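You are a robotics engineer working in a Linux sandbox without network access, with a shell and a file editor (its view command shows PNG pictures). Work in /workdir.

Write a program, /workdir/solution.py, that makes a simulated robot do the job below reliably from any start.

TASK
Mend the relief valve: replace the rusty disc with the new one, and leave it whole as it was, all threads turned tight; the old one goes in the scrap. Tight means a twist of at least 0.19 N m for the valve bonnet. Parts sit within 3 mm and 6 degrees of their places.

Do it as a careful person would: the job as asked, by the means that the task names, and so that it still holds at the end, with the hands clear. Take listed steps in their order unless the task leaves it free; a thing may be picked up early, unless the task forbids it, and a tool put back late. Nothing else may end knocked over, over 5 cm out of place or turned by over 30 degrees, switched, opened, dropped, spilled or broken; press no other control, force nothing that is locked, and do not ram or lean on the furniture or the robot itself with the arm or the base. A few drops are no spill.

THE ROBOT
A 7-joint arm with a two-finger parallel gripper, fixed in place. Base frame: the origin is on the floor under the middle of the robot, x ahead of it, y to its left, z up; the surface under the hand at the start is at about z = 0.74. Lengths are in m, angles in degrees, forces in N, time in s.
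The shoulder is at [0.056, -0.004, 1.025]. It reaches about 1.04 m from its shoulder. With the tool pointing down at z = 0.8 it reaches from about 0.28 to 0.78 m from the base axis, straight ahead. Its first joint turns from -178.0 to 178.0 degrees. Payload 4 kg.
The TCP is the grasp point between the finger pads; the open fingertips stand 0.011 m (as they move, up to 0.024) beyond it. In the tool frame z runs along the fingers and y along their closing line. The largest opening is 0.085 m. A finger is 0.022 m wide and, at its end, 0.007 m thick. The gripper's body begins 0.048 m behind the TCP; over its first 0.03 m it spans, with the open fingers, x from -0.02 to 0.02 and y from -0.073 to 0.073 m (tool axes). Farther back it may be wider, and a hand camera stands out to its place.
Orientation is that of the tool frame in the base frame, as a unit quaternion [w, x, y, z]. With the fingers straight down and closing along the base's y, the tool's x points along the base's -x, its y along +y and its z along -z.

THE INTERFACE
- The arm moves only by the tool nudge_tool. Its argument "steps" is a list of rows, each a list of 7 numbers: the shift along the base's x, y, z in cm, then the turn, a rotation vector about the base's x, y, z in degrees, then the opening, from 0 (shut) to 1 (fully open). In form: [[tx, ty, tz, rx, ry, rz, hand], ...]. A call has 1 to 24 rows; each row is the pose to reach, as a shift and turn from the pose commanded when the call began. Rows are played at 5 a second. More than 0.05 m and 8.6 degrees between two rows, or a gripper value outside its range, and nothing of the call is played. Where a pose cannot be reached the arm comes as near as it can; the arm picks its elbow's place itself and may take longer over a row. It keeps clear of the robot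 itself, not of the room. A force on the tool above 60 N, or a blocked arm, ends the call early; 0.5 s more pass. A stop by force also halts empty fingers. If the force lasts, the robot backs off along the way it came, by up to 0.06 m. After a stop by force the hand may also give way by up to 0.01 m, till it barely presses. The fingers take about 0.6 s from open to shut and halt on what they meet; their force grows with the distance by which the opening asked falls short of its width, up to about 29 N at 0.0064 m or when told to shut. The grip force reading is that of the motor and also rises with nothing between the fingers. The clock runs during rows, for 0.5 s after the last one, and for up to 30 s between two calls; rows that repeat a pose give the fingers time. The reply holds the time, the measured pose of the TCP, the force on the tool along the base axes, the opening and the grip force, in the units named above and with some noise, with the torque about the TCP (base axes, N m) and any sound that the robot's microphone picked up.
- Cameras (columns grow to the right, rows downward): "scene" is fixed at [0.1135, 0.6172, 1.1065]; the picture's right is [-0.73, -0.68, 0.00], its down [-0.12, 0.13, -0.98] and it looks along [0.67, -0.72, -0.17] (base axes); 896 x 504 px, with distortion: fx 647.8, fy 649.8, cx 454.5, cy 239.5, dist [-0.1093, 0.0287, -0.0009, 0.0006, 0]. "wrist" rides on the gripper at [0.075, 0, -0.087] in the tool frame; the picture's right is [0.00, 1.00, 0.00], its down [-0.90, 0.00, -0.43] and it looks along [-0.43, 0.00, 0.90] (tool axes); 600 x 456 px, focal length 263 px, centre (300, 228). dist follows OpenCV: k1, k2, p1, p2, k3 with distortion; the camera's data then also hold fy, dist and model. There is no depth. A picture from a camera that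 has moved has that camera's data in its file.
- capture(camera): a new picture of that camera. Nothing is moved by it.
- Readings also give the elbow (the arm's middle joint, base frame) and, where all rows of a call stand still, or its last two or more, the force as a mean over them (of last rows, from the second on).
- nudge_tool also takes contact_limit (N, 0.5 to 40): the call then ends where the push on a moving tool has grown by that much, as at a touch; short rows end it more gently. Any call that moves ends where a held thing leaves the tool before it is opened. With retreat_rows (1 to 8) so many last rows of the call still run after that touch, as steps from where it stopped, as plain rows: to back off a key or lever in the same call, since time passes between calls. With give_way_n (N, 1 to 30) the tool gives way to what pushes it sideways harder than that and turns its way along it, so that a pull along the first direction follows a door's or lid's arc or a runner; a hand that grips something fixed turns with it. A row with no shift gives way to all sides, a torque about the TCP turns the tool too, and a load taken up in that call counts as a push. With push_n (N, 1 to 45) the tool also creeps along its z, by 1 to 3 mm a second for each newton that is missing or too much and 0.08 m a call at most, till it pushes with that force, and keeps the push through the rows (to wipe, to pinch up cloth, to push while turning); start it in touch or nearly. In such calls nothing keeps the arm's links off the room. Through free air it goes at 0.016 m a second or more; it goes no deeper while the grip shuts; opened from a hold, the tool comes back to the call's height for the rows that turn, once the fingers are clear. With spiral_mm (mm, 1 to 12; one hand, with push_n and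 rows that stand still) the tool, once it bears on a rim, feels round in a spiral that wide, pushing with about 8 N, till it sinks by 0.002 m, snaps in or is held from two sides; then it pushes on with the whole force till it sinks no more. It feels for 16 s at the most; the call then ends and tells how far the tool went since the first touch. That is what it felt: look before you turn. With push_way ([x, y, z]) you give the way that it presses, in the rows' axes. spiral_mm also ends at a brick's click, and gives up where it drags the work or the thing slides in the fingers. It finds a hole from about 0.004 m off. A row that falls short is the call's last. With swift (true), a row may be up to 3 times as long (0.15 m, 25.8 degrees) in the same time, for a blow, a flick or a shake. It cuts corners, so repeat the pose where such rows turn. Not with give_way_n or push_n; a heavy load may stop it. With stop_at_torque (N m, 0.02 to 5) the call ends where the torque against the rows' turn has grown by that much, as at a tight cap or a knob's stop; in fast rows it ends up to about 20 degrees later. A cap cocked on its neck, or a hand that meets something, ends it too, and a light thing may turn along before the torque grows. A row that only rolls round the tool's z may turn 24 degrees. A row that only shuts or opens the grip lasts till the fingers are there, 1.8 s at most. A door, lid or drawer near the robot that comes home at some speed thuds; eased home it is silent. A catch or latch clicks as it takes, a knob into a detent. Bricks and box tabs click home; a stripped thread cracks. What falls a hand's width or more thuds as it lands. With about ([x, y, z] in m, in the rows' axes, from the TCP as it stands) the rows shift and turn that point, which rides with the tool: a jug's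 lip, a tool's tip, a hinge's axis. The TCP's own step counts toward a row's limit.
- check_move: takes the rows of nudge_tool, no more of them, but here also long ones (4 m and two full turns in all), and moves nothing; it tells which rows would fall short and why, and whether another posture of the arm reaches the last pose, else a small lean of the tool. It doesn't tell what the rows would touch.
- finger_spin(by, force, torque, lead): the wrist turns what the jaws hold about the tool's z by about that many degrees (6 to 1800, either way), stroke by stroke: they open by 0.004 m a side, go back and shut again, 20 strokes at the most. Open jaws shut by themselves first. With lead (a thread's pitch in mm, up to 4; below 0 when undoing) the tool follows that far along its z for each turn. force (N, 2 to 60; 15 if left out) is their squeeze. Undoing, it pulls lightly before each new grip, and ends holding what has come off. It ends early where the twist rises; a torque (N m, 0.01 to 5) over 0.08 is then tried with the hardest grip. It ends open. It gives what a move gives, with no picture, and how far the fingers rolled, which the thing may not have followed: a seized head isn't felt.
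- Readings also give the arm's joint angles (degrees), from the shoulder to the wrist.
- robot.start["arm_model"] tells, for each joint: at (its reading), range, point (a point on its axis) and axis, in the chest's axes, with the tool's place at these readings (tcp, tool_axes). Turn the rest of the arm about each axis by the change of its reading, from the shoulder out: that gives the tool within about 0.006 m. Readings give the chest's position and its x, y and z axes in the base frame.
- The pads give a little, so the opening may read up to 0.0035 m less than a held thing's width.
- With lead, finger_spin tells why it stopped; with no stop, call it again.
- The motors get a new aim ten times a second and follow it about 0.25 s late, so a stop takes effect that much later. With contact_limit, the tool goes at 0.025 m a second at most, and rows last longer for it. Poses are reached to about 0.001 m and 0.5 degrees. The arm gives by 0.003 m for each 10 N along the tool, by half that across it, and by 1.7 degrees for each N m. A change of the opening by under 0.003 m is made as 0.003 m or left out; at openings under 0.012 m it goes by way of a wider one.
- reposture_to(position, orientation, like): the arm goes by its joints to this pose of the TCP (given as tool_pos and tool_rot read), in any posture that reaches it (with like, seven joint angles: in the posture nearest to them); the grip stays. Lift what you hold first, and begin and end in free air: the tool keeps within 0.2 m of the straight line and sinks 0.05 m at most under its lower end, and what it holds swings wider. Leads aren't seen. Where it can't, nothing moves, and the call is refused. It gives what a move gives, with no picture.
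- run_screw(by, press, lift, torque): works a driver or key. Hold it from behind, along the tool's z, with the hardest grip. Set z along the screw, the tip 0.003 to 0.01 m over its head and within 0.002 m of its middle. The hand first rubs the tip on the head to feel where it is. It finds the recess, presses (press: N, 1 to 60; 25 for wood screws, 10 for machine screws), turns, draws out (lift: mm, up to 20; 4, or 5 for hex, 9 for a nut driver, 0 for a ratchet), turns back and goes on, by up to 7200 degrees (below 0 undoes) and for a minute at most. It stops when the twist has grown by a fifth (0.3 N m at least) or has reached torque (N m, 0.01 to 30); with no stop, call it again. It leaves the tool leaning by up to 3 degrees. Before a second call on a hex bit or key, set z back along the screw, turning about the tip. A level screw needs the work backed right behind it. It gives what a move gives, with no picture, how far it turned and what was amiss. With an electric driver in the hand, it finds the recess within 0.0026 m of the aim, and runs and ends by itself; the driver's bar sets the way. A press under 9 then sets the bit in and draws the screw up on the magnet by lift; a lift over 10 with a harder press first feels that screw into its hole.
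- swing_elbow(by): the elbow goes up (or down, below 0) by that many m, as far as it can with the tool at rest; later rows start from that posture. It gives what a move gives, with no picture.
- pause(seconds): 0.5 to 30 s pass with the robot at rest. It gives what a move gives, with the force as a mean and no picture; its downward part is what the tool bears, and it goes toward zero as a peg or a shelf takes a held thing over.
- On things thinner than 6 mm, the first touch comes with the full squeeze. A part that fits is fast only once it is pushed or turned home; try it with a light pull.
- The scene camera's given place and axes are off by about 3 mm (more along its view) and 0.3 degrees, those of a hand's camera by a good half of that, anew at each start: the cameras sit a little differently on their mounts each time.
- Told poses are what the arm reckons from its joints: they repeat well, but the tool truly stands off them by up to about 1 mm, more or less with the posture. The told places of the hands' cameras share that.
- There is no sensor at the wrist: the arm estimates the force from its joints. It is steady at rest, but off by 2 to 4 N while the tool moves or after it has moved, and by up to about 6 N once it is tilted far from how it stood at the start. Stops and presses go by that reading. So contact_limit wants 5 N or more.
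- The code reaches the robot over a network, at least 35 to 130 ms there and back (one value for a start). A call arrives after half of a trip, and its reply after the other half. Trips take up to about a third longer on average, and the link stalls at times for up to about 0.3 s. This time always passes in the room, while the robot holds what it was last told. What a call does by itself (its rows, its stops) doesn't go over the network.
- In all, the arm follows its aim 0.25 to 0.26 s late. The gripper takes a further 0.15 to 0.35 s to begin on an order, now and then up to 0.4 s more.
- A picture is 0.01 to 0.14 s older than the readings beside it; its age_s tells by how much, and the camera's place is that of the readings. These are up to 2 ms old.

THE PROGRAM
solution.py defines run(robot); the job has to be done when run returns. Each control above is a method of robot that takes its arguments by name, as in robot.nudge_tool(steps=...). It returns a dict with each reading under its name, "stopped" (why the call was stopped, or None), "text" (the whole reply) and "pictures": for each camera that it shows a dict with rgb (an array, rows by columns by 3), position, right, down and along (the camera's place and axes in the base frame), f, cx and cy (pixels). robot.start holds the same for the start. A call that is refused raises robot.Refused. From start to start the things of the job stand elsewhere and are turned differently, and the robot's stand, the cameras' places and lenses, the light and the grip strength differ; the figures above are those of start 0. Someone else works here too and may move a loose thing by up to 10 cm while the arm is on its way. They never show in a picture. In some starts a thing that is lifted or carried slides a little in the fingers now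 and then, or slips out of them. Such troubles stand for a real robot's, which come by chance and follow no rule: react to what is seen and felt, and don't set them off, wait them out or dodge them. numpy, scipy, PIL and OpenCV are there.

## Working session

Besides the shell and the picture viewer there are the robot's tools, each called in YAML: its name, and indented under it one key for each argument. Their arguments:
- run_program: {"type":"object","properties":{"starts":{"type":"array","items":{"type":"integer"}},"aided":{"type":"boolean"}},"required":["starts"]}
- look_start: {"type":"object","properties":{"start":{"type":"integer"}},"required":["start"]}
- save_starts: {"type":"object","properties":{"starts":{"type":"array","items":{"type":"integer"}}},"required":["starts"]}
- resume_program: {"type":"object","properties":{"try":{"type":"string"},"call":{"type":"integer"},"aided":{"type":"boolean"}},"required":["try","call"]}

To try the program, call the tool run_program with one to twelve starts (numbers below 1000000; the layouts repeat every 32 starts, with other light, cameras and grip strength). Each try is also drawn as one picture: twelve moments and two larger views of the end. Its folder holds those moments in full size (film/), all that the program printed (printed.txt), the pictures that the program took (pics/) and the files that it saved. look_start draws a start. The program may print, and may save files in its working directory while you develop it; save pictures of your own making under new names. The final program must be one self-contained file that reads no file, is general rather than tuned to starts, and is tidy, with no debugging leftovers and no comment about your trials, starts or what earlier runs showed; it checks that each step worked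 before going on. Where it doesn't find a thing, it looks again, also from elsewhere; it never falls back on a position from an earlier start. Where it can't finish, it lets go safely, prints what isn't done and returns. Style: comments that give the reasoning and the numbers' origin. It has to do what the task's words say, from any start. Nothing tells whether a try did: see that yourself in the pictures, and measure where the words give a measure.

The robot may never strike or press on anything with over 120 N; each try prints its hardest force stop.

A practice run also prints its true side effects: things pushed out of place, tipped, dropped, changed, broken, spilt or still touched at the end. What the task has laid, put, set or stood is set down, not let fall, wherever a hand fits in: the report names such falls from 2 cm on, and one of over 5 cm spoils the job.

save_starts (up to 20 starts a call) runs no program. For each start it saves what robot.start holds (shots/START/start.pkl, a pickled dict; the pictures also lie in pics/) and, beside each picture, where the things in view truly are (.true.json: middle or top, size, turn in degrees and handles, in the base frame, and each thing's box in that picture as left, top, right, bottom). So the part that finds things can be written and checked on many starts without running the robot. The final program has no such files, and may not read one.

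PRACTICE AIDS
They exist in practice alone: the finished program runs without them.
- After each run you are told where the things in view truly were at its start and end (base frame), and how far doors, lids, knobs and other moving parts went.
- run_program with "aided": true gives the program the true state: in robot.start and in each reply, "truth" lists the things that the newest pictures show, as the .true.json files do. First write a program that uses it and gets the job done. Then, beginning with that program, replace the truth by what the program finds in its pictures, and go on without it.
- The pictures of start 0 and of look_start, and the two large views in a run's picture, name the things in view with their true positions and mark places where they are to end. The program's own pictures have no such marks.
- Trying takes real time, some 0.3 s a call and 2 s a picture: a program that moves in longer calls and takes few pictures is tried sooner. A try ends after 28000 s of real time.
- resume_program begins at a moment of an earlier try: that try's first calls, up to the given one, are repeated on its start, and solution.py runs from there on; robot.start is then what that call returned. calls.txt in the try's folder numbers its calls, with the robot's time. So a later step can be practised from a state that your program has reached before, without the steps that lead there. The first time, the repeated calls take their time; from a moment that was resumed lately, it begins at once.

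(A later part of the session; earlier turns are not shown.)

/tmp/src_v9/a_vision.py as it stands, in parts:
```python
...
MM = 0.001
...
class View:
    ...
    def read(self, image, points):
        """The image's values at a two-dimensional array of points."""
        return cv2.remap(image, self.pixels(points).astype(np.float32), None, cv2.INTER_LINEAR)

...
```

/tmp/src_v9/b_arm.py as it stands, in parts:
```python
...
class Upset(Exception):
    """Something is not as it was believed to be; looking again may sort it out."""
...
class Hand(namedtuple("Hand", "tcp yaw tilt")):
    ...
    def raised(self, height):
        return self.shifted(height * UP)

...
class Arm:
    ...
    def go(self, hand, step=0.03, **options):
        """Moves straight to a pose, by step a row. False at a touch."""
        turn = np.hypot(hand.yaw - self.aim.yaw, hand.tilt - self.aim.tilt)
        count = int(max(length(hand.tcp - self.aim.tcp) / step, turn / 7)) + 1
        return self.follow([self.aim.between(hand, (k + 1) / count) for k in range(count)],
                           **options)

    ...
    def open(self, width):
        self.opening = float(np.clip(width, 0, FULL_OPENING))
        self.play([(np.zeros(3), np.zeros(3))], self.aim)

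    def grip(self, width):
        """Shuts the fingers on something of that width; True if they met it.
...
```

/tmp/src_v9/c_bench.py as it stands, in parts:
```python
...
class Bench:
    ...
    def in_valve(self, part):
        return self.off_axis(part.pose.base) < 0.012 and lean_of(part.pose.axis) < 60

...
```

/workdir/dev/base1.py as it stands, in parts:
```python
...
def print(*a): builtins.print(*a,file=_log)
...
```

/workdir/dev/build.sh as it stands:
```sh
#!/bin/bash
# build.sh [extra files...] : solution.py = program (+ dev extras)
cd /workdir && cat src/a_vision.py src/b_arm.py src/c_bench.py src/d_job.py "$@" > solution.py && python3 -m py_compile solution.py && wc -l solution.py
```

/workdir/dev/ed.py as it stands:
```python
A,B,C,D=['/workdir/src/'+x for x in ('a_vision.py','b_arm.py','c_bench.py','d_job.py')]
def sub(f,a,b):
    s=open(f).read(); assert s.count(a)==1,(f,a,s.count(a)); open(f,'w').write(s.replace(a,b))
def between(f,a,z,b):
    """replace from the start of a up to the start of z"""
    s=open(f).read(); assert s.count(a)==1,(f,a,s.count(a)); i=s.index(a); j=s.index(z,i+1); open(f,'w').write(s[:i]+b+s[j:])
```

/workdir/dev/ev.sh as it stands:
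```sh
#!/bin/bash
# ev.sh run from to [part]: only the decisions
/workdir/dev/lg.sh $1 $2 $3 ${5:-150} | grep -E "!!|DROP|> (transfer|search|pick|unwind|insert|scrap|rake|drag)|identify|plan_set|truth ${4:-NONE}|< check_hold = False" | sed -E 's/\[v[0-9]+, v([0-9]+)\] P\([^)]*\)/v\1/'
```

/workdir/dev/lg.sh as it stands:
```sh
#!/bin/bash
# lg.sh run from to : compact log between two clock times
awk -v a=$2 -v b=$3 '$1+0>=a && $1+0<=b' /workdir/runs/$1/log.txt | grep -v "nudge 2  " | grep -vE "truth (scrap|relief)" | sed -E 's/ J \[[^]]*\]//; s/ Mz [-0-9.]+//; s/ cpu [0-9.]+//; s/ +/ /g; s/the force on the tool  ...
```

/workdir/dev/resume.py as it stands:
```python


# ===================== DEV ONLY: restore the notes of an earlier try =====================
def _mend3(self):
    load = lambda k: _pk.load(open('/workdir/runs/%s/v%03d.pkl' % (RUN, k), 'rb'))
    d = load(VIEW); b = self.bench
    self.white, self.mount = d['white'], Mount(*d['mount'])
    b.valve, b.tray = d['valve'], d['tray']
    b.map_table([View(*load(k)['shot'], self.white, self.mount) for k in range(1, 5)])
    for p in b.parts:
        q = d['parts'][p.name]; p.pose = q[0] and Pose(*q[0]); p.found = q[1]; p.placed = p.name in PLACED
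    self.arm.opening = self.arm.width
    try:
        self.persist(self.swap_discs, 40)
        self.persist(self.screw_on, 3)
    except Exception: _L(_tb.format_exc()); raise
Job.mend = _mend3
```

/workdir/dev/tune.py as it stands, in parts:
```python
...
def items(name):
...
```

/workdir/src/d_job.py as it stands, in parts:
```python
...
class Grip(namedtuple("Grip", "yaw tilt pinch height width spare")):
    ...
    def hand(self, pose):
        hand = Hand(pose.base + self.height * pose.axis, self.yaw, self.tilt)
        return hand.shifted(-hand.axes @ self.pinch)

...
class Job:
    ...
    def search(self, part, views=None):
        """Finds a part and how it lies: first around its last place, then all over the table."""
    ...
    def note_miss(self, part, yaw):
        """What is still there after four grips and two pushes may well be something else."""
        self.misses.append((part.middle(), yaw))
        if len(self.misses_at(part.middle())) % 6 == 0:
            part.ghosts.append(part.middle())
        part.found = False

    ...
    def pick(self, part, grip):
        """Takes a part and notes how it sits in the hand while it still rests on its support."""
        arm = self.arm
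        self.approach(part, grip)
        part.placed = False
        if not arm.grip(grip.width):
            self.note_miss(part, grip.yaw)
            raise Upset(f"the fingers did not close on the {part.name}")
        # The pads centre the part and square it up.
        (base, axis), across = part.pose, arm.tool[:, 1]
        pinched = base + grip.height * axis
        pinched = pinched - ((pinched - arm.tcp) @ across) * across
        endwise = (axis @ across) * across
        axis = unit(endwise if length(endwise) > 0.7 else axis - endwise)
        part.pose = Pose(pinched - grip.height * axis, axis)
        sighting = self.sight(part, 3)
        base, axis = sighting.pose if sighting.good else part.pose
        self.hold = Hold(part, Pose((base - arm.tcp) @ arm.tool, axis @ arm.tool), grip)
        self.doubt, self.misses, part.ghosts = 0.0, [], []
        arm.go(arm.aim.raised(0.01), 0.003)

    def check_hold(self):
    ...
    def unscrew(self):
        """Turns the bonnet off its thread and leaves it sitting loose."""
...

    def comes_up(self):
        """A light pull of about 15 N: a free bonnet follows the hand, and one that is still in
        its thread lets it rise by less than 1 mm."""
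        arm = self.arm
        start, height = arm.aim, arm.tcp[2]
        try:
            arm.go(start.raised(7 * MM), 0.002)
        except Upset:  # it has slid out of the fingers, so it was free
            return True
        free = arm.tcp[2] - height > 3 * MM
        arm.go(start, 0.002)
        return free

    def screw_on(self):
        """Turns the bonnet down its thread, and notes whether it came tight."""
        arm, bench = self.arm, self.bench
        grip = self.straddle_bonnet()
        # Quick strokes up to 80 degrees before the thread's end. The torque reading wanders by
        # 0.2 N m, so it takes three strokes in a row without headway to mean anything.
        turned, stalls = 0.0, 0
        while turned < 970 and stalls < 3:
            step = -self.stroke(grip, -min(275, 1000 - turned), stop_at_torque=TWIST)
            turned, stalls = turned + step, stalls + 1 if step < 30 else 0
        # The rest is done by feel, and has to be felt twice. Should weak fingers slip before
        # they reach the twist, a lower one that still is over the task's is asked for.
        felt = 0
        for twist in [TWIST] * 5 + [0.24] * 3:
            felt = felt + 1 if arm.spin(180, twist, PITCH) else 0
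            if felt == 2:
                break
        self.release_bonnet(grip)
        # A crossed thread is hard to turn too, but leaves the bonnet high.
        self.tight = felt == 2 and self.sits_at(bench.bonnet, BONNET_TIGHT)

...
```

```bash
cd /workdir; dev/lg.sh 028_start109 0 240 200 | grep -vE "truth" | head -150
```

```text
 0.0 > survey
 1.2 . nudge 3 [0.3216, 0.2886, 1.1202] F [2.6, 0.7, -0.4] w 0.0851
 8.3 . repos 0 [0.53, -0.15, 1.1201] F [1.6, 0.6, 0.3] w 0.0851
 9.4 view 1 [ 0.5301 -0.1499 1.1201] w 0.0851
 10.8 . nudge 4 [0.53, -0.1504, 1.1198] F [4.6, 1.3, 0.4] w 0.0851
 11.9 view 2 [ 0.53 -0.1502 1.1197] w 0.0851
 15.5 . nudge 14 [0.5299, 0.2502, 1.1202] F [3.0, 0.8, -0.9] w 0.0851
 16.6 view 3 [0.5299 0.2501 1.1202] w 0.0851
 18.0 . nudge 4 [0.5301, 0.2498, 1.1203] F [3.0, 1.6, 0.1] w 0.0851
 19.1 view 4 [0.5301 0.2498 1.12 ] w 0.0851
 19.1 fit [v1, v2, v3, v4] S(None e0.00 c0.00 n0 m-0.0) moved None
 19.1 fit [v1, v2, v3, v4] S(P([0.6802 0.0993 0.7985] lean 0.0 az 34) e0.59 c0.87 n510 m7.6) moved [0.6 0.1 0. ]
 19.1 fit [v1, v2, v3, v4] S(P([0.8564 0.0542 0.7985] lean 0.0 az -53) e0.11 c0.49 n210 m-0.6) moved [-1.1 0.5 -0. ]
 19.1 < find_valve [v1, v2, v3, v4] = [0.6802 0.0993 0.74 ]
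 19.1 < find_tray [v1, v2, v3, v4] = [[ 0.695 -0.21 0.744], 85]
 19.1 > search new disc [v1, v2, v3, v4]
 21.1 . nudge 1 [0.5301, 0.2497, 1.12] F [2.6, 1.5, 0.2] w 0.0851
 21.9 . nudge 1 [0.5301, 0.2498, 1.12] F [2.7, 1.3, 0.2] w 0.0851
 21.9 candidate S(P([0.5919 0.1848 0.7406] lean 0.4 az -36) e0.56 c0.83 n213 m4.4)
 21.9 > look_at [0.592 0.1847 0.7706] 0.1100 0.0500
 21.9 > travel H([0.6084 0.1375 0.8863] 19 0.0)
 24.8 . nudge 5 [0.6085, 0.1371, 0.9699] F [0.8, -0.5, 1.0] w 0.0851
 25.9 . nudge 3 [0.6083, 0.1379, 0.8854] F [3.3, -1.2, 0.8] w 0.0851
 27.0 view 5 [0.6084 0.1377 0.8862] w 0.0851
 27.0 > travel H([0.5756 0.2319 0.8806] 19 0.0)
 28.5 . nudge 4 [0.576, 0.2318, 0.8857] F [3.4, 0.6, -0.9] w 0.0851
 29.3 . nudge 1 [0.5753, 0.232, 0.8807] F [2.3, 0.3, 0.6] w 0.0851
 30.4 view 6 [0.5754 0.2323 0.8806] w 0.0851
 30.4 < look_at = [v5, v6]
 30.4 fit [v5, v6] S(P([0.5913 0.1851 0.7401] lean 0.4 az -32) e0.66 c0.94 n272 m7.2) moved [-0.6 0.3 -0. ]
 30.4 fit [v5, v6] S(P([0.5914 0.1849 0.74 ] lean 0.0 az 61) e0.68 c0.94 n272 m7.4) moved [-0.6 0.2 -0. ]
 30.4 fit [v5, v6] S(P([0.5766 0.1735 0.7554] lean 96.5 az -6) e0.14 c0.38 n298 m-0.4) moved [ 0.2 -0.4 -0. ]
 30.4 fit [v5, v6] S(P([0.5987 0.1937 0.7554] lean 96.5 az -130) e0.15 c0.41 n237 m-0.3) moved [-0.3 0. -0. ]
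 30.4 fit [v5, v6] S(P([0.598 0.1942 0.7554] lean 96.5 az -127) e0.13 c0.41 n234 m-0.5) moved [ 0.3 -0.5 0. ]
 30.4 fit [v5, v6] S(P([0.5998 0.1928 0.7554] lean 96.5 az -132) e0.12 c0.44 n239 m-0.5) moved [-0.4 0.1 0. ]
 30.4 fit [v5, v6] S(P([0.6086 0.1819 0.7554] lean 96.5 az 167) e0.10 c0.40 n243 m-0.6) moved [-0.5 -0.3 -0. ]
 30.4 fit [v5, v6] S(P([0.5759 0.1713 0.7554] lean 96.5 az -1) e0.11 c0.42 n296 m-0.6) moved [-0.3 0.6 -0. ]
 30.4 fit [v5, v6] S(P([0.576 0.1721 0.7554] lean 96.5 az -3) e0.11 c0.42 n298 m-0.6) moved [-0.3 -0.2 0. ]
 30.4 fit [v5, v6] S(P([0.5914 0.1849 0.74 ] lean 0.0 az 61) e0.68 c0.94 n272 m7.4) moved [ 0.1 0.1 -0. ]
 30.4 < identify new disc [v5, v6] P([0.5919 0.1848 0.7406] lean 0.4 az -36) = P([0.5914 0.1849 0.74 ] lean 0.0 az 61)
 30.4 > unscrew
 37.1 . swing 0 [0.5754, 0.2324, 0.8805] F [1.4, 0.2, 0.4] w 0.0851 out of reach, approached as far as the arm can: row 1
 37.1 < can_visit H([0.6802 0.0993 0.8777] 9 0.0) = True
 37.1 > approach bonnet G(yaw 9 tilt 0 pinch [0. 0. 7.2] spare 22)
 38.0 . nudge 1 [0.5751, 0.2321, 0.8882] F [1.2, -1.1, 0.0] w 0.0851
 39.1 . nudge 1 [0.5752, 0.2322, 0.8886] F [1.6, -1.6, -0.2] w 0.0651
 39.1 > travel H([0.6802 0.0993 0.9503] 9 0.0)
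 39.9 . nudge 1 [0.5749, 0.232, 0.8956] F [1.8, 0.8, -0.4] w 0.0651
 41.7 . nudge 6 [0.6802, 0.0992, 0.95] F [0.9, 1.4, -1.5] w 0.0651
 42.7 view 7 [0.6798 0.0993 0.95 ] w 0.0651
 42.7 fit [v7] S(P([0.6796 0.0994 0.7985] lean 0.0 az -14) e0.64 c0.90 n268 m6.5) moved [-0. 0.1 -0. ]
 43.7 . nudge 1 [0.6798, 0.0993, 0.9499] F [1.0, 1.4, -1.2] w 0.0651
 47.0 . nudge 14 G [0.6795, 0.0993, 0.88] F [2.6, 0.2, 0.0] w 0.0651
 48.1 view 8 [0.6796 0.0993 0.8804] w 0.0651
 48.1 fit [v8] S(P([0.6797 0.0994 0.7985] lean 0.0 az -157) e0.62 c0.88 n384 m7.2) moved [ 0.1 -0.1 -0. ]
 49.5 . nudge 3 G [0.6794, 0.0996, 0.8778] F [2.5, 0.8, 1.2] w 0.0651
 50.3 . nudge 1 [0.6794, 0.0996, 0.8779] F [2.5, 0.6, 1.0] w 0.0651
 50.3 > stroke G(yaw 9 tilt 0 pinch [0. 0. 7.2] spare 22) 275
 51.3 . nudge 1 [0.6794, 0.0996, 0.8779] F [2.5, 0.7, 1.2] w 0.0592
 53.8 . nudge 6 [0.6789, 0.0994, 0.8781] F [2.0, -0.4, -1.7] w 0.0592
 54.6 . nudge 1 [0.6789, 0.0995, 0.8776] F [1.8, -0.5, -1.6] w 0.0592
 56.0 . nudge 1 [0.6794, 0.0991, 0.8778] F [2.6, -0.9, -0.6] w 0.0429
 60.8 . nudge 12 [0.679, 0.1003, 0.8781] F [-1.5, 1.5, 0.5] w 0.0422
 60.8 < stroke = 275.0000
 60.8 > stroke G(yaw 9 tilt 0 pinch [0. 0. 7.2] spare 22) 275
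 62.0 . nudge 1 [0.6797, 0.0995, 0.8787] F [2.5, 0.0, 0.6] w 0.0588
 66.7 . nudge 12 [0.6794, 0.1001, 0.8783] F [1.8, 0.8, -0.3] w 0.0588
 67.4 . nudge 1 [0.6795, 0.1001, 0.8783] F [1.8, 1.0, -0.1] w 0.0588
 68.6 . nudge 1 [0.68, 0.0997, 0.8784] F [2.9, 0.0, 0.4] w 0.0429
 73.3 . nudge 12 [0.6796, 0.0999, 0.8792] F [0.0, 1.9, -2.2] w 0.0422
 73.3 < stroke = 275.0000
 73.3 > stroke G(yaw 9 tilt 0 pinch [0. 0. 7.2] spare 22) 275
 74.5 . nudge 1 [0.68, 0.0994, 0.8796] F [1.3, 0.5, -1.8] w 0.0588
 79.2 . nudge 12 [0.6798, 0.1008, 0.8796] F [0.5, 0.0, 0.6] w 0.0588
 80.0 . nudge 1 [0.6797, 0.1003, 0.8791] F [-0.4, 0.3, 1.0] w 0.0588
 81.4 . nudge 1 [0.6805, 0.0995, 0.8795] F [1.4, -0.5, 1.5] w 0.0429
 86.1 . nudge 12 [0.679, 0.1001, 0.8802] F [0.2, 3.9, -1.9] w 0.0422
 86.1 < stroke = 275.0000
 86.1 > stroke G(yaw 9 tilt 0 pinch [0. 0. 7.2] spare 22) 275
 87.2 . nudge 1 [0.6793, 0.0996, 0.8806] F [1.5, -0.8, -1.9] w 0.0588
 91.9 . nudge 12 [0.6803, 0.0997, 0.8806] F [0.4, 0.7, -0.4] w 0.0588
 92.7 . nudge 1 [0.6797, 0.0995, 0.8806] F [1.7, 2.2, 1.0] w 0.0588
 93.8 . nudge 1 [0.68, 0.0994, 0.8807] F [2.4, 1.8, 0.9] w 0.0429
 99.2 . nudge 12 [0.6798, 0.0996, 0.8814] F [1.7, -0.3, -1.1] w 0.0422
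 99.2 < stroke = 275.0000
 99.2 > comes_up
 100.6 . nudge 4 [0.6798, 0.0999, 0.8845] F [1.5, 0.4, -12.8] w 0.0422
 102.0 . nudge 4 [0.6798, 0.0999, 0.8847] F [-0.6, -0.6, 0.6] w 0.0422
 102.0 < comes_up = True
 103.9 . nudge 1 [0.6796, 0.0998, 0.8816] F [-0.6, -1.2, 0.0] w 0.0648
 106.3 . nudge 6 [0.6796, 0.1007, 0.8823] F [3.0, 0.2, 0.4] w 0.0648
 107.6 . swing 0 [0.6797, 0.0998, 0.8818] F [2.8, -2.0, 0.2] w 0.0648 out of reach, approached as far as the arm can: row 1
 107.6 > transfer bonnet table
 107.6 < can_visit H([0.6797 0.0994 0.8822] 9 0.0) = True
 107.6 > pick bonnet G(yaw 9 tilt 0 pinch [0. 0. 7.2] spare 22)
 107.6 > approach bonnet G(yaw 9 tilt 0 pinch [0. 0. 7.2] spare 22)
 109.4 . nudge 1 [0.6797, 0.0994, 0.9265] F [1.9, 0.1, 0.7] w 0.0648
 109.4 > travel H([0.6797 0.0994 0.9548] 9 0.0)
 110.2 . nudge 1 [0.6793, 0.0995, 0.9538] F [1.9, 0.8, 0.3] w 0.0648
 111.3 view 9 [0.6795 0.0994 0.954 ] w 0.0648
 111.3 fit [v9] S(P([0.6797 0.0994 0.803 ] lean 0.0 az -31) e0.64 c0.91 n269 m6.5) moved [ 0.1 0. -0. ]
 112.2 . nudge 1 [0.6795, 0.0994, 0.954] F [1.6, 0.6, 0.5] w 0.0648
 115.6 . nudge 14 G [0.6792, 0.0995, 0.884] F [0.8, -0.1, -0.1] w 0.0648
 116.7 view 10 [0.6795 0.0996 0.8846] w 0.0648
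 116.7 fit [v10] S(P([0.6796 0.0995 0.803 ] lean 0.0 az -171) e0.62 c0.91 n383 m7.4) moved [-0.1 0.1 -0. ]
 118.0 . nudge 3 G [0.6795, 0.0997, 0.8819] F [2.1, -0.2, 1.1] w 0.0648
 119.2 . nudge 1 [0.6795, 0.0996, 0.8819] F [1.9, -0.2, 1.1] w 0.0425
 120.3 view 11 [0.6795 0.0996 0.8819] w 0.0425
 120.3 fit [v11] S(P([0.6795 0.0995 0.803 ] lean 0.1 az 104) e0.57 c0.91 n383 m6.5) moved [-0.1 0. -0. ]
 121.8 . nudge 4 [0.679, 0.0992, 0.8846] F [3.1, -0.1, -12.0] w 0.0422
 121.8 > set_aside
 121.8 > lift_clear
 124.5 . nudge 8 [0.6793, 0.0989, 0.9159] F [0.4, -1.2, -12.0] w 0.0422 stops so far: 1 stopped in row 8: the arm was blocked; the commanded pose is now the measured one
 124.5 !! Upset lift_clear stopped in row 8: the arm was blocked; the commanded pose is now the measured one
 124.5 > recover stopped in row 8: the arm was blocked; the commanded pose is now the measured one
 124.5 > set_aside
 124.5 > lift_clear
 126.0 . nudge 6 [0.6834, 0.1014, 0.9672] F [2.3, 1.2, -1.1] w 0.0344 stops so far: 1 stopped in row 4: the held thing left the tool
 126.0 !! Upset lift_clear stopped in row 4: the held thing left the tool
 126.0 > recover stopped in row 4: the held thing left the tool
 127.1 . nudge 1 [0.6828, 0.1008, 0.9668] F [1.9, 0.0, -0.3] w 0.0462 stops so far: 1
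 129.7 . pause 0 [0.6828, 0.1007, 0.9668] F [2.1, 0.1, -0.4] w 0.0462 stops so far: 1
 129.7 > search bonnet
 130.5 . nudge 1 [0.6828, 0.1007, 0.9668] F [2.0, 0.1, -0.7] w 0.0462 stops so far: 1
 131.8 . nudge 1 [0.6828, 0.1007, 0.9668] F [1.9, 0.1, -0.5] w 0.0851 stops so far: 1
 131.8 > look_at [0.6821 0.101 0.74 ] 0.2700 0.0700
 131.8 > travel H([0.6243 0.0207 1.0008] 9 15.0)
 134.1 . nudge 4 [0.6243, 0.0209, 0.9992] F [2.3, 0.8, 0.2] w 0.0851 stops so far: 1
 135.2 . pause 0 [0.6244, 0.0208, 0.9993] F [2.4, 0.9, 0.1] w 0.0851 stops so far: 1
 135.2 view 12 [0.6244 0.0208 0.9993] w 0.0851
 135.2 > travel H([0.6019 0.1589 1.0008] 9 15.0)
 137.6 . nudge 5 [0.6012, 0.1576, 1.0001] F [1.1, -1.6, -1.2] w 0.0851 stops so far: 1
 138.7 . pause 0 [0.6012, 0.1577, 0.9999] F [0.9, -1.4, -1.2] w 0.0851 stops so far: 1
 138.7 view 13 [0.6012 0.1577 0.9999] w 0.0851
 138.7 < look_at = [v12, v13]
 138.7 candidate S(P([0.6801 0.0993 0.8032] lean 0.1 az 14) e0.65 c0.89 n408 m8.0)
 138.7 > look_at [0.6801 0.0994 0.8482] 0.1100 0.0500
 138.7 > travel H([0.6881 0.05 0.9582] 9 0.0)
 146.5 . nudge 5 [0.6874, 0.0492, 0.9577] F [1.7, 1.5, -0.3] w 0.0851 stops so far: 1
 147.6 . pause 0 [0.6874, 0.0489, 0.9578] F [1.7, 1.3, -0.4] w 0.0851 stops so far: 1
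 147.6 view 14 [0.6874 0.0489 0.9578] w 0.0851
 147.6 > travel H([0.6722 0.1487 0.9582] 9 0.0)
 149.1 . nudge 4 [0.6716, 0.1481, 0.958] F [0.2, -1.2, -2.1] w 0.0851 stops so far: 1
 150.1 . pause 0 [0.6718, 0.1479, 0.9581] F [0.1, -1.3, -1.9] w 0.0851 stops so far: 1
 150.1 view 15 [0.6718 0.1479 0.9581] w 0.0851
 150.1 < look_at = [v14, v15]
 150.1 fit [v14, v15] S(P([0.6798 0.0991 0.74 ] lean 0.1 az 15) e0.13 c0.50 n296 m-0.6) moved [-0.3 -0.2 0. ]
 150.1 fit [v14, v15] S(P([0.6688 0.0407 0.7689] lean 94.5 az 95) e0.28 c0.26 n264 m0.3) moved [ 0.3 0.2 -0. ]
 150.1 fit [v14, v15] S(P([0.6653 0.0411 0.7689] lean 94.5 az 86) e0.19 c0.30 n246 m-0.0) moved [-0.4 0.6 0. ]
 150.1 fit [v14, v15] S(P([0.6658 0.0415 0.7689] lean 94.5 az 90) e0.25 c0.30 n272 m0.2) moved [-0.3 1. -0. ]
```

View /workdir/runs/028_start109/film.png

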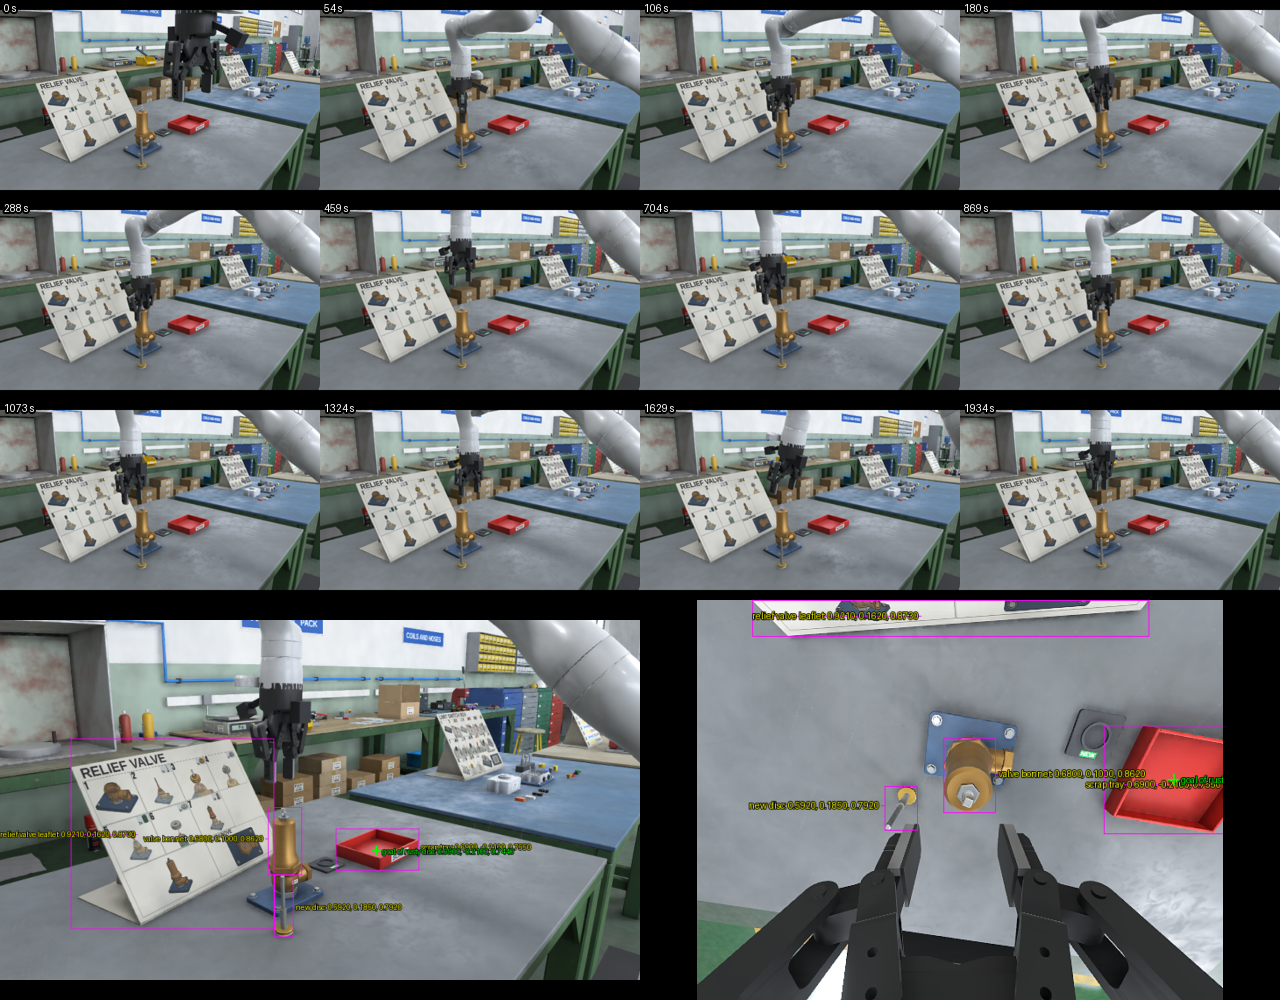

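```bash
cd /workdir && python3 - <<'EOF'
import glob,re
for f in sorted(glob.glob('runs/0[12]*/log.txt')):
    L=open(f).read().split('\n')
    out=[]
    for i,l in enumerate(L):
        if '> comes_up' in l:
            def p(l):
                m=re.search(r'\[([-0-9., ]+)\] F \[([-0-9., ]+)\] Mz (\S+) w (\S+)',l)
                return ([float(x) for x in m.group(1).split(',')],[float(x) for x in m.group(2).split(',')],float(m.group(4))) if m else None
            b=[p(x) for x in L[i-3:i] if p(x)][-1]
            a=[p(x) for x in L[i+1:i+4] if p(x)]
            res=[x for x in L[i+1:i+6] if '< comes_up' in x]
            out.append('rise %.1f dF %.1f F %.1f back %.1f %s'%((a[0][0][2]-b[0][2])*1e3,a[0][1][2]-b[1][2],a[0][1][2],(a[-1][0][2]-b[0][2])*1e3,res[0].split('=')[1].split()[0] if res else '?'))
    if out: print(f.split('/')[1],' | '.join(out))
EOF
```

```text
012_start1 rise 4.2 dF -4.8 F -3.7 back 0.5 True
012_start12 rise 6.2 dF -4.0 F -3.7 back 0.1 True
012_start19 rise 5.8 dF -3.3 F -4.7 back 0.2 True
012_start3 rise 5.1 dF -3.2 F -4.0 back 0.1 True
012_start5 rise 1.2 dF -10.6 F -13.1 back 1.2 False | rise 6.3 dF -5.1 F -4.8 back 0.3 True
012_start7 rise 5.6 dF -2.5 F -2.3 back 0.1 True
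012_start8 rise 5.8 dF -3.4 F -3.2 back 0.3 True
012_start9 rise 5.2 dF -3.7 F -4.8 back 0.4 True
014_start12 rise 4.8 dF -6.5 F -4.2 back 0.2 True
014_start13 rise 0.1 dF -13.4 F -12.0 back 0.0 False | rise 5.8 dF -3.9 F -4.6 back -0.1 True
014_start14 rise 5.6 dF -3.5 F -4.6 back 0.1 True
014_start15 rise 5.6 dF -2.0 F -2.2 back 0.1 True
014_start16 rise 0.1 dF -9.5 F -9.9 back 0.0 False | rise 6.5 dF -4.0 F -3.6 back 0.3 True
014_start5 rise 0.1 dF -8.0 F -9.1 back 0.0 False | rise 6.7 dF -2.0 F -2.8 back 0.4 True
015_start13 rise 1.7 dF -11.1 F -11.7 back 2.5 False | rise 7.2 dF -2.6 F -3.6 back 0.4 True
015_start17 rise 5.5 dF -3.8 F -3.5 back 0.3 True
015_start18 rise 6.9 dF -3.1 F -4.0 back 0.3 True
015_start20 rise 5.1 dF -6.8 F -5.0 back 0.2 True
015_start21 rise 4.6 dF -6.6 F -3.5 back 0.1 True
015_start22 rise 5.8 dF -4.5 F -2.7 back 0.3 True
016_start17 rise 6.4 dF -3.2 F -3.3 back 0.4 True
016_start22 rise 6.1 dF -4.7 F -2.5 back 0.4 True
016_start23 rise 6.0 dF -6.4 F -6.7 back 0.2 True
016_start24 rise 6.5 dF -3.3 F -3.4 back 0.3 True
016_start25 rise 6.6 dF -5.2 F -4.1 back 0.1 True
016_start26 rise 0.0 dF -9.3 F -10.0 back 0.0 False | rise 6.1 dF -4.6 F -4.7 back 0.5 True
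017_start22 rise 6.1 dF -4.5 F -2.8 back 0.1 True
017_start25 rise 5.8 dF -3.5 F -4.0 back 0.5 True
017_start27 rise 5.2 dF -2.9 F -3.1 back 0.1 True
017_start28 rise 6.5 dF -3.4 F -3.9 back -0.2 True
017_start29 rise 5.6 dF -2.7 F -4.2 back 0.0 True
017_start30 rise 1.7 dF -12.1 F -12.1 back 2.1 False | rise 5.6 dF -5.4 F -4.1 back 0.8 True
018_start31 rise 5.2 dF -4.9 F -5.4 back 0.0 True
018_start32 rise 5.0 dF -4.9 F -4.5 back 0.1 True
018_start33 rise 5.2 dF -3.4 F -3.7 back 0.2 True
018_start34 rise 0.0 dF -7.6 F -7.4 back 0.0 False | rise 4.8 dF -4.3 F -4.8 back 0.1 True
018_start36 rise 5.2 dF -4.0 F -3.1 back 0.1 True
018_start38 rise 0.1 dF -15.1 F -15.2 back 0.1 False | rise 6.0 dF -5.8 F -4.0 back 0.3 True
018_start42 rise 5.2 dF -4.0 F -3.1 back 0.2 True
018_start43 rise 4.6 dF -4.5 F -4.4 back 0.1 True
019_start22 rise 5.2 dF -3.2 F -2.9 back 0.0 True
019_start28 rise 7.1 dF -3.2 F -2.8 back 0.4 True
019_start29 rise 5.9 dF -3.3 F -3.7 back 0.2 True
019_start35 rise 5.6 dF -4.3 F -4.2 back 0.0 True
019_start39 rise 0.1 dF -12.5 F -13.2 back 0.1 False | rise 7.1 dF -2.2 F -4.4 back 0.1 True
019_start41 rise 5.0 dF -7.0 F -3.5 back 0.4 True
020_start44 rise 6.1 dF -4.3 F -5.0 back 0.4 True
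020_start46 rise 6.7 dF -4.0 F -3.6 back -0.3 True
020_start48 rise 0.0 dF -13.9 F -14.3 back 0.0 False | rise 6.5 dF -4.1 F -4.7 back 0.0 True
020_start51 rise 7.2 dF -4.0 F -3.2 back 0.4 True
020_start55 rise 0.0 dF -9.1 F -10.4 back 0.0 False | rise 7.0 dF -2.6 F -4.3 back 0.3 True
020_start58 rise 0.0 dF -8.9 F -9.3 back 0.0 False | rise 6.0 dF -4.5 F -3.0 back 0.3 True
020_start65 rise 7.4 dF -3.8 F -3.3 back 0.1 True
020_start66 rise 5.3 dF -1.4 F -4.6 back 0.0 True
021_start45 rise 7.4 dF -4.5 F -4.9 back 0.2 True
021_start47 rise 1.0 dF -12.9 F -13.3 back 1.2 False | rise 8.2 dF -4.0 F -5.2 back 0.7 True
021_start48 rise 0.5 dF -13.4 F -14.4 back 0.7 False | rise 6.9 dF -3.2 F -4.9 back 0.2 True
021_start49 rise 6.0 dF -4.4 F -3.7 back 0.2 True
021_start50 rise 5.8 dF -2.1 F -2.8 back 0.1 True
021_start52 rise 6.6 dF -3.5 F -4.6 back 0.2 True
021_start53 rise 5.9 dF -5.0 F -5.0 back 0.4 True
021_start54 rise 7.2 dF -3.7 F -3.3 back 0.2 True
022_start49 rise 5.8 dF -4.2 F -1.4 back 0.1 True
022_start50 rise 5.6 dF -3.1 F -2.8 back 0.1 True
022_start56 rise 6.5 dF -4.0 F -4.0 back 0.4 True
022_start57 rise 6.2 dF -3.3 F -4.3 back 0.1 True
022_start59 rise 5.7 dF -3.2 F -3.7 back 0.0 True
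022_start60 rise 5.8 dF -3.4 F -4.0 back 0.2 True
022_start61 rise 6.4 dF -4.9 F -4.1 back 0.2 True
022_start62 rise 6.3 dF -3.5 F -4.5 back 0.2 True
023_start50 rise 5.9 dF -4.2 F -3.8 back 0.1 True
023_start56 rise 6.8 dF -4.4 F -4.8 back 0.1 True
023_start57 rise 7.7 dF -2.5 F -4.2 back 0.2 True
023_start63 rise 0.1 dF -9.3 F -10.5 back 0.1 False | rise 6.2 dF -3.7 F -3.4 back 0.6 True
023_start64 rise 5.9 dF -3.6 F -3.4 back 0.1 True
023_start67 rise 5.7 dF -3.4 F -3.8 back 0.2 True
026_start68 rise 5.6 dF -3.7 F -3.6 back 0.2 True
026_start69 rise 4.2 dF -5.3 F -4.7 back 0.4 True
026_start70 rise 7.0 dF -2.4 F -3.4 back 0.3 True
026_start71 rise 5.3 dF -2.2 F -4.6 back 0.2 True
026_start72 rise 5.5 dF -3.7 F -5.1 back 0.0 True
026_start73 rise 0.5 dF -11.5 F -13.0 back 1.1 False | rise 7.4 dF -3.2 F -2.7 back 0.5 True
026_start74 rise 5.1 dF -3.1 F -2.7 back -0.2 True
026_start75 rise 5.3 dF -3.8 F -4.2 back 0.1 True
028_start100 rise 5.2 dF -3.3 F -4.4 back 0.4 True
028_start101 rise 0.0 dF -9.7 F -9.8 back 0.0 False | rise 6.8 dF -5.3 F -5.9 back 0.4 True
028_start102 rise 5.7 dF -2.5 F -1.7 back 0.3 True
028_start103 rise 5.1 dF -3.8 F -0.8 back 0.3 True
028_start104 rise 7.6 dF -0.4 F -2.5 back 0.4 True
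028_start105 rise 0.0 dF -8.9 F -10.7 back 0.0 False | rise 5.8 dF -4.8 F -5.8 back 0.8 True
028_start106 rise 6.1 dF -5.0 F -4.4 back -0.1 True
028_start107 rise 0.1 dF -13.0 F -10.7 back 0.1 False | rise 7.5 dF -3.3 F -2.0 back 0.5 True
028_start108 rise 5.0 dF -4.6 F -2.7 back 0.3 True
028_start109 rise 3.1 dF -11.7 F -12.8 back 3.3 True
028_start110 rise 5.7 dF -3.2 F -4.9 back 0.2 True
028_start111 rise 5.1 dF -4.4 F -5.8 back 0.2 True
```

```bash
cd /workdir && dev/ev.sh 028_start105 0 1200 | head -60; dev/lg.sh 028_start105 525 575 170 | grep -v fit
```

```text
 20.0 > search new disc [v1, v2, v3, v4]
 33.8 < identify new disc v6 = P([0.8171 0.0361 0.74 ] lean 0.0 az 119)
 122.7 > transfer bonnet table
 122.7 > pick bonnet G(yaw 9 tilt 5 pinch [0. 0. 8.1] spare 22)
 140.9 < plan_set_aside = H([0.5895 0.1199 0.82 ] 13 5.1)
 154.6 > transfer upper spring plate table
 154.6 > pick upper spring plate G(yaw 9 tilt 0 pinch [ 0. 0. 15.7] spare 22)
 172.9 < plan_set_aside = H([ 0.6399 -0.0099 0.765 ] -1 0.2)
 186.3 > transfer spring table
 186.3 > pick spring G(yaw 9 tilt 0 pinch [0. 0. 9.7] spare 22)
 205.3 < plan_set_aside = H([0.6602 0.2301 0.7695] 21 0.4)
 218.9 > transfer lower spring plate table
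 218.9 > pick lower spring plate G(yaw 9 tilt 0 pinch [ 0. 0. 19.6] spare 22)
 237.1 !! Upset lift_clear stopped in row 5: the held thing left the tool
 240.9 > search lower spring plate
 256.1 < identify lower spring plate v33 = P([0.7298 0.1004 0.828 ] lean 0.0 az 14)
 256.1 > transfer lower spring plate table
 256.1 > pick lower spring plate G(yaw 9 tilt 0 pinch [ 0. 0. 19.6] spare 22)
 276.1 < plan_set_aside = H([ 0.56 -0.0099 0.765 ] -1 0.1)
 290.3 > transfer spindle guide table
 290.3 > pick spindle guide G(yaw 9 tilt 0 pinch [ 0. 0. 20.2] spare 22)
 311.7 < plan_set_aside = H([0.5799 0.25 0.7817] 26 -0.4)
 326.1 > transfer rusty disc tray
 326.1 > pick rusty disc G(yaw 9 tilt 5 pinch [0. 0. 7.1] spare 22)
 344.2 > scrap
 367.1 > transfer new disc valve
 367.1 > pick new disc G(yaw 3 tilt 15 pinch [0. 0. 8.6] spare 22)
 385.2 > insert
 403.5 > transfer spindle guide valve
 403.5 > pick spindle guide G(yaw 26 tilt 0 pinch [ 0. 0. 20.2] spare 22)
 420.4 > insert
 450.2 > transfer lower spring plate valve
 450.2 > pick lower spring plate G(yaw -1 tilt 0 pinch [ 0. 0. 19.6] spare 22)
 468.2 > insert
 492.7 > transfer spring valve
 492.7 > pick spring G(yaw 21 tilt 0 pinch [0. 0. 9.7] spare 22)
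 510.2 > insert
 532.1 > transfer upper spring plate valve
 532.1 > pick upper spring plate G(yaw -1 tilt 0 pinch [ 0. 0. 15.7] spare 22)
 549.2 > insert
 552.8 !! Upset travel stopped in row 6: the held thing left the tool
 556.4 > search upper spring plate
 576.3 < identify upper spring plate v84 = None
 588.5 < identify upper spring plate v86 = None
 611.0 < identify upper spring plate v90 = None
 624.4 < identify upper spring plate v92 = None
 634.1 < identify upper spring plate v94 = None
 655.0 < identify upper spring plate v98 = None
 666.3 < identify upper spring plate v100 = None
 679.6 < identify upper spring plate v102 = None
 703.3 < identify upper spring plate v106 = None
 713.5 < identify upper spring plate v108 = None
 737.2 < identify upper spring plate v112 = None
 749.9 < identify upper spring plate v114 = None
 773.7 < identify upper spring plate v118 = None
 811.1 < identify upper spring plate v124 = None
 823.5 < identify upper spring plate v126 = None
 847.5 < identify upper spring plate v130 = None
 871.9 < identify upper spring plate v134 = None
 884.2 < identify upper spring plate v136 = None
 529.3 . nudge 20 G [0.7295, 0.1004, 0.8663] F [-0.6, -0.7, 5.2] w 0.0288
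 531.0 . nudge 1 [0.7294, 0.1003, 0.8663] F [0.7, -0.6, 1.0] w 0.0508
 531.0 < let_go = spring
 531.0 > sits_at spring 0.8370
 532.1 view 77 [0.7294 0.1004 0.8664] w 0.0508
 532.1 < sits_at = True
 532.1 > transfer upper spring plate valve
 532.1 < can_visit H([ 0.6399 -0.01 0.7649] -1 0.0) = True
 532.1 > pick upper spring plate G(yaw -1 tilt 0 pinch [ 0. 0. 15.7] spare 22)
 532.1 > approach upper spring plate G(yaw -1 tilt 0 pinch [ 0. 0. 15.7] spare 22)
 535.0 . nudge 1 [0.7294, 0.1001, 0.907] F [-0.3, 0.0, -2.0] w 0.0536
 535.0 > travel H([ 0.6399 -0.01 0.7999] -1 0.0)
 536.6 . nudge 5 [0.6399, -0.0094, 0.8954] F [1.7, 1.2, -0.9] w 0.0536
 538.0 . nudge 4 [0.64, -0.0099, 0.8] F [1.2, -0.7, 0.1] w 0.0536
 539.2 view 78 [ 0.6396 -0.0099 0.7998] w 0.0536
 540.2 . nudge 1 [0.6396, -0.0099, 0.7998] F [1.3, -0.7, -0.3] w 0.0536
 542.2 . nudge 7 G [0.64, -0.0099, 0.7675] F [0.6, -1.6, 1.0] w 0.0536
 543.4 view 79 [ 0.6402 -0.0098 0.7679] w 0.0536
 544.8 . nudge 3 G [0.6403, -0.0098, 0.7651] F [0.0, -1.3, 1.1] w 0.0536
 546.5 . nudge 1 [0.6403, -0.0097, 0.7651] F [0.0, -1.4, 1.0] w 0.0316
 547.6 view 80 [ 0.6403 -0.0097 0.7651] w 0.0316
 549.2 . nudge 4 [0.6397, -0.0096, 0.7745] F [0.1, -0.1, -2.8] w 0.0316
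 549.2 > insert
 549.2 > travel H([0.6942 0.057 0.9216] 9 0.1)
 550.7 . nudge 4 [0.6401, -0.0094, 0.8313] F [0.7, 0.4, -1.3] w 0.0316
 552.8 . nudge 6 [0.6945, 0.0577, 0.9215] F [-0.4, -0.2, -0.3] w 0.0216 heard: thud stopped in row 6: the held thing left the tool
 552.8 !! Upset travel stopped in row 6: the held thing left the tool
 552.8 > recover stopped in row 6: the held thing left the tool
 553.8 . nudge 1 [0.6945, 0.0576, 0.9213] F [-0.4, -0.3, -0.3] w 0.0336
 556.4 . pause 0 [0.6945, 0.0576, 0.9213] F [-0.4, -0.3, -0.3] w 0.0336 heard: thud, thud
 556.4 > search upper spring plate
 557.3 . nudge 1 [0.6945, 0.0576, 0.9213] F [-0.4, -0.3, -0.3] w 0.0336
 558.7 . nudge 1 [0.6945, 0.0576, 0.9214] F [-0.5, -0.4, -0.3] w 0.0852
 558.7 > look_at [0.6943 0.0575 0.74 ] 0.2700 0.0700
 558.7 > travel H([ 0.6311 -0.0185 1.0008] 5 15.0)
 560.3 . nudge 4 [0.6309, -0.0182, 1.0009] F [-0.5, -0.4, -0.3] w 0.0852
 561.4 view 81 [ 0.6308 -0.0181 1.0004] w 0.0852
 561.4 > travel H([0.6184 0.1209 1.0008] 5 15.0)
 563.2 . nudge 5 [0.6184, 0.1208, 1.0012] F [-0.7, -1.2, -0.2] w 0.0852
 564.3 view 82 [0.6183 0.1209 1.0012] w 0.0852
 564.3 < look_at = [v81, v82]
 564.3 candidate S(P([0.6883 0.1458 0.7537] lean 91.3 az -177) e0.34 c0.83 n123 m1.3)
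 564.3 > look_at [0.6791 0.1453 0.7535] 0.1100 0.0500
 564.3 > travel H([0.6905 0.0966 0.8635] 13 0.0)
 569.6 . nudge 3 [0.6901, 0.0966, 0.911] F [-1.2, 0.0, -0.9] w 0.0852
 571.8 view 83 [0.6906 0.0967 0.8639] w 0.0852
 571.8 > travel H([0.6676 0.1939 0.8635] 13 0.0)
 572.9 . nudge 1 [0.6904, 0.0965, 0.8869] F [0.5, -0.2, -0.2] w 0.0852
 574.3 . nudge 4 [0.6671, 0.1932, 0.8852] F [0.9, -0.9, 0.4] w 0.0852
```

View /workdir/runs/028_start105/film.png

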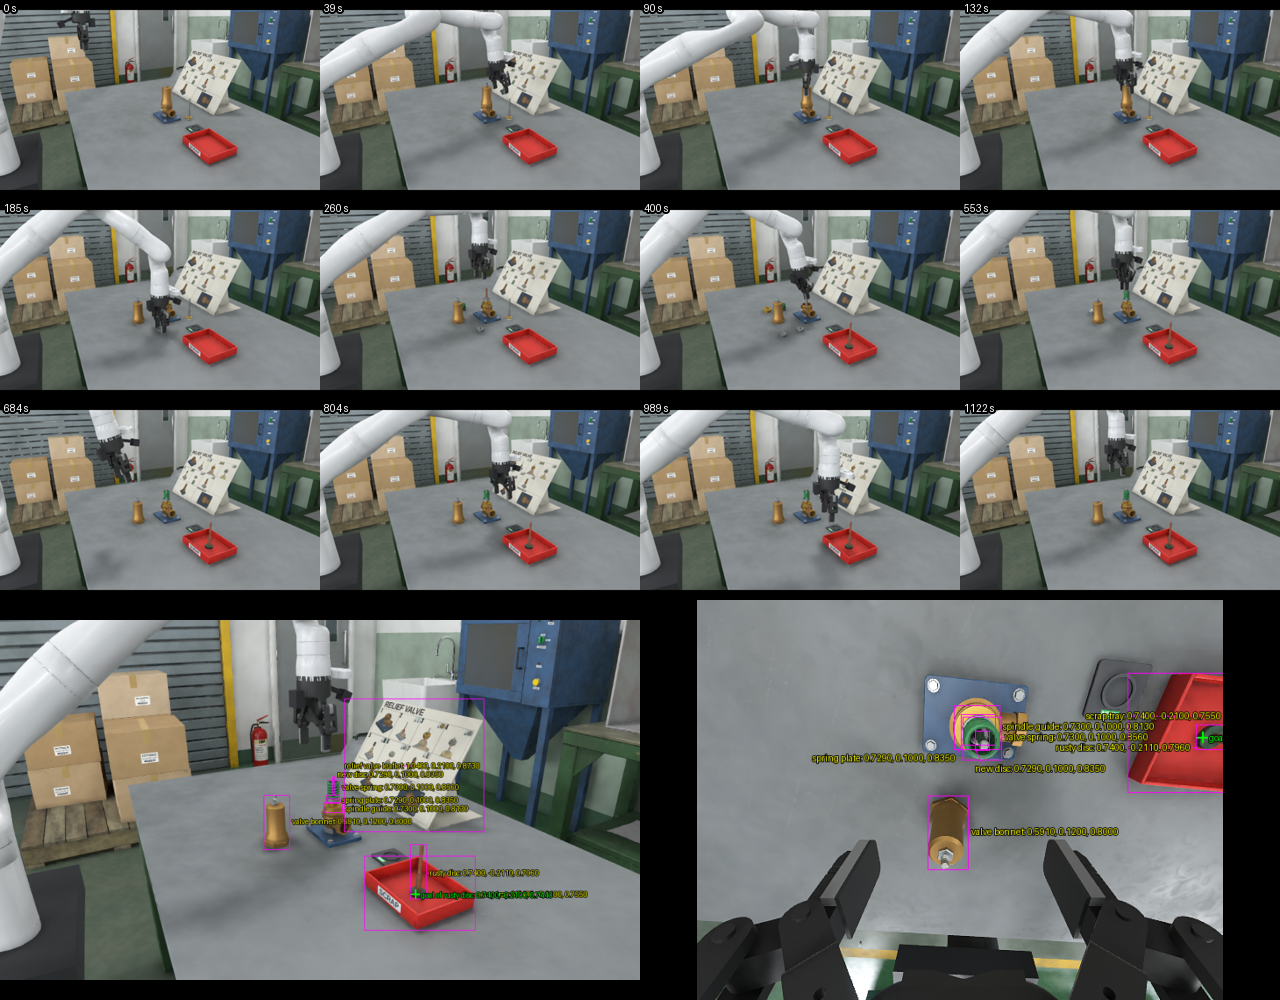

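```bash
cd /workdir && python3 - <<'EOF'
import glob,re,collections
import numpy as np
R=collections.defaultdict(list)
def p(l):
    m=re.search(r'\. (\S+) (\d+) G? *\[([-0-9., ]+)\] F \[([-0-9., ]+)\] Mz (\S+) w (\S+)',l)
    return (int(m.group(2)),[float(x) for x in m.group(3).split(',')],[float(x) for x in m.group(4).split(',')],l) if m else None
for f in sorted(glob.glob('runs/02[0-8]*/log.txt')):
    L=open(f).read().split('\n')
    name=None
    for i,l in enumerate(L):
        m=re.search(r'> pick (.*?) G\(',l)
        if m: name=m.group(1)
        if name and re.search(r'> (set_aside|insert|scrap)',l):
            a=[p(x) for x in L[max(i-14,0):i] if p(x)]
            if len(a)>=2 and a[-1][0]==4:
                R[name].append(((a[-1][1][2]-a[-2][1][2])*1e3,a[-1][2][2]-a[-2][2][2],f.split('/')[1],l.split()[0]))
            name=None
for k,v in R.items():
    v.sort(); print(k,len(v),[(round(a,1),round(b,1),c,d) for a,b,c,d in v if '109' not in c][:4], 'median %.1f'%np.median([x[0] for x in v]))
print([round(x[0],1) for x in R['bonnet'] if '109' in x[2]])
EOF
```

```text
bonnet 168 [(7.3, -6.6, '023_start50', '298.1'), (8.5, -4.9, '020_start44', '123.7'), (8.6, -3.9, '023_start50', '242.8'), (8.8, -3.7, '021_start53', '120.8')] median 9.7
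upper spring plate 121 [(0.0, -14.8, '020_start46', '913.0'), (8.5, -3.6, '022_start59', '261.8'), (8.5, -2.5, '020_start65', '783.8'), (8.8, -2.2, '022_start49', '156.0')] median 10.1
spring 135 [(8.7, -2.4, '026_start73', '373.3'), (8.9, -1.3, '023_start64', '727.4'), (9.1, -2.1, '023_start57', '876.9'), (9.1, 0.2, '026_start71', '681.0')] median 10.2
lower spring plate 152 [(7.6, -7.4, '021_start50', '1700.0'), (8.3, -2.2, '022_start56', '909.6'), (8.9, -1.9, '020_start66', '321.8'), (9.1, -3.8, '021_start52', '699.9')] median 10.0
spindle guide 133 [(6.4, -6.5, '020_start46', '309.0'), (7.6, -5.0, '021_start49', '1216.0'), (8.1, -5.6, '026_start69', '406.9'), (8.7, -3.1, '020_start65', '254.7')] median 10.0
rusty disc 89 [(7.7, -2.4, '020_start51', '369.0'), (8.2, -4.0, '020_start58', '623.6'), (8.5, -3.2, '026_start75', '444.1'), (9.0, -1.7, '028_start102', '278.7')] median 10.0
new disc 79 [(6.7, -5.7, '022_start56', '514.2'), (8.9, -2.9, '021_start45', '341.8'), (9.2, -0.9, '022_start61', '397.3'), (9.3, -2.0, '022_start59', '590.0')] median 10.2
[0.0, 0.1, 0.1, 0.1, 0.1, 0.1, 0.1, 0.1, 0.1, 0.1, 0.1, 0.1, 0.1, 0.1, 0.1, 0.1, 0.1, 0.2, 0.4, 0.5, 0.5, 0.5, 0.5, 0.5, 0.5, 0.5, 0.8, 0.9, 0.9, 0.9, 1.0, 1.0, 2.3, 2.6, 2.7]
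```

```bash
cd /workdir && cat > /tmp/e.py <<'EOF'
exec(open('/workdir/dev/ed.py').read())
sub(D, '''        self.doubt, self.misses, part.ghosts = 0.0, [], []
        arm.go(arm.aim.raised(0.01), 0.003)
''', '''        if not self.lift_off():
            self.hold = None
            arm.open(grip.width + grip.spare)
            if part is self.bench.bonnet and self.bench.in_valve(part):
                self.unscrew()
            else:
                self.note_miss(part, grip.yaw)
            raise Upset(f"the {part.name} was held fast")
        self.misses, part.ghosts = [], []

    def lift_off(self):
        """Lifts the held part by 10 mm. The arm gives by 1 mm under its weight, so a hand that
        doesn't get half way is held back; it then goes down again."""
        arm = self.arm
        start, height, self.doubt = arm.aim, arm.tcp[2], 0.0
        arm.go(start.raised(0.01), 0.003)
        if arm.tcp[2] > height + 5 * MM:
            return True
        arm.go(start, 0.003)
        return False
''')
between(D, "    def comes_up(self):", "    def screw_on(self):", '''    def comes_up(self):
        """A light pull of about 15 N, and back. A free bonnet goes up and down with the hand.
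        One that is still in its thread holds the hand down, or slides in the fingers and then
        holds it up."""
        arm, start = self.arm, self.arm.aim
        try:
            arm.go(start.raised(7 * MM), 0.002)
        except Upset:  # it has slid out of the fingers, so it was free
            return True
        height = arm.tcp[2]
        arm.go(start, 0.002)
        return height - arm.tcp[2] > 2 * MM

''')
EOF
python3 /tmp/e.py; awk '$2>=100 && $2<=112' runs/028_start109/calls.txt; cat > /tmp/cfg2.py <<'EOF'
RUN, VIEW, PLACED, PATIENCE = '028_start109', 9, (), 3600
EOF
dev/build.sh dev/harness.py dev/resume.py /tmp/cfg2.py
```

```text
58 100.6 s nudge_tool
59 102.0 s nudge_tool
60 103.9 s nudge_tool
61 106.3 s nudge_tool
62 107.6 s swing_elbow
63 107.7 s check_move
64 108.6 s nudge_tool
65 109.4 s nudge_tool
66 110.2 s nudge_tool
67 111.3 s pause
68 111.3 s capture
2190 solution.py
```

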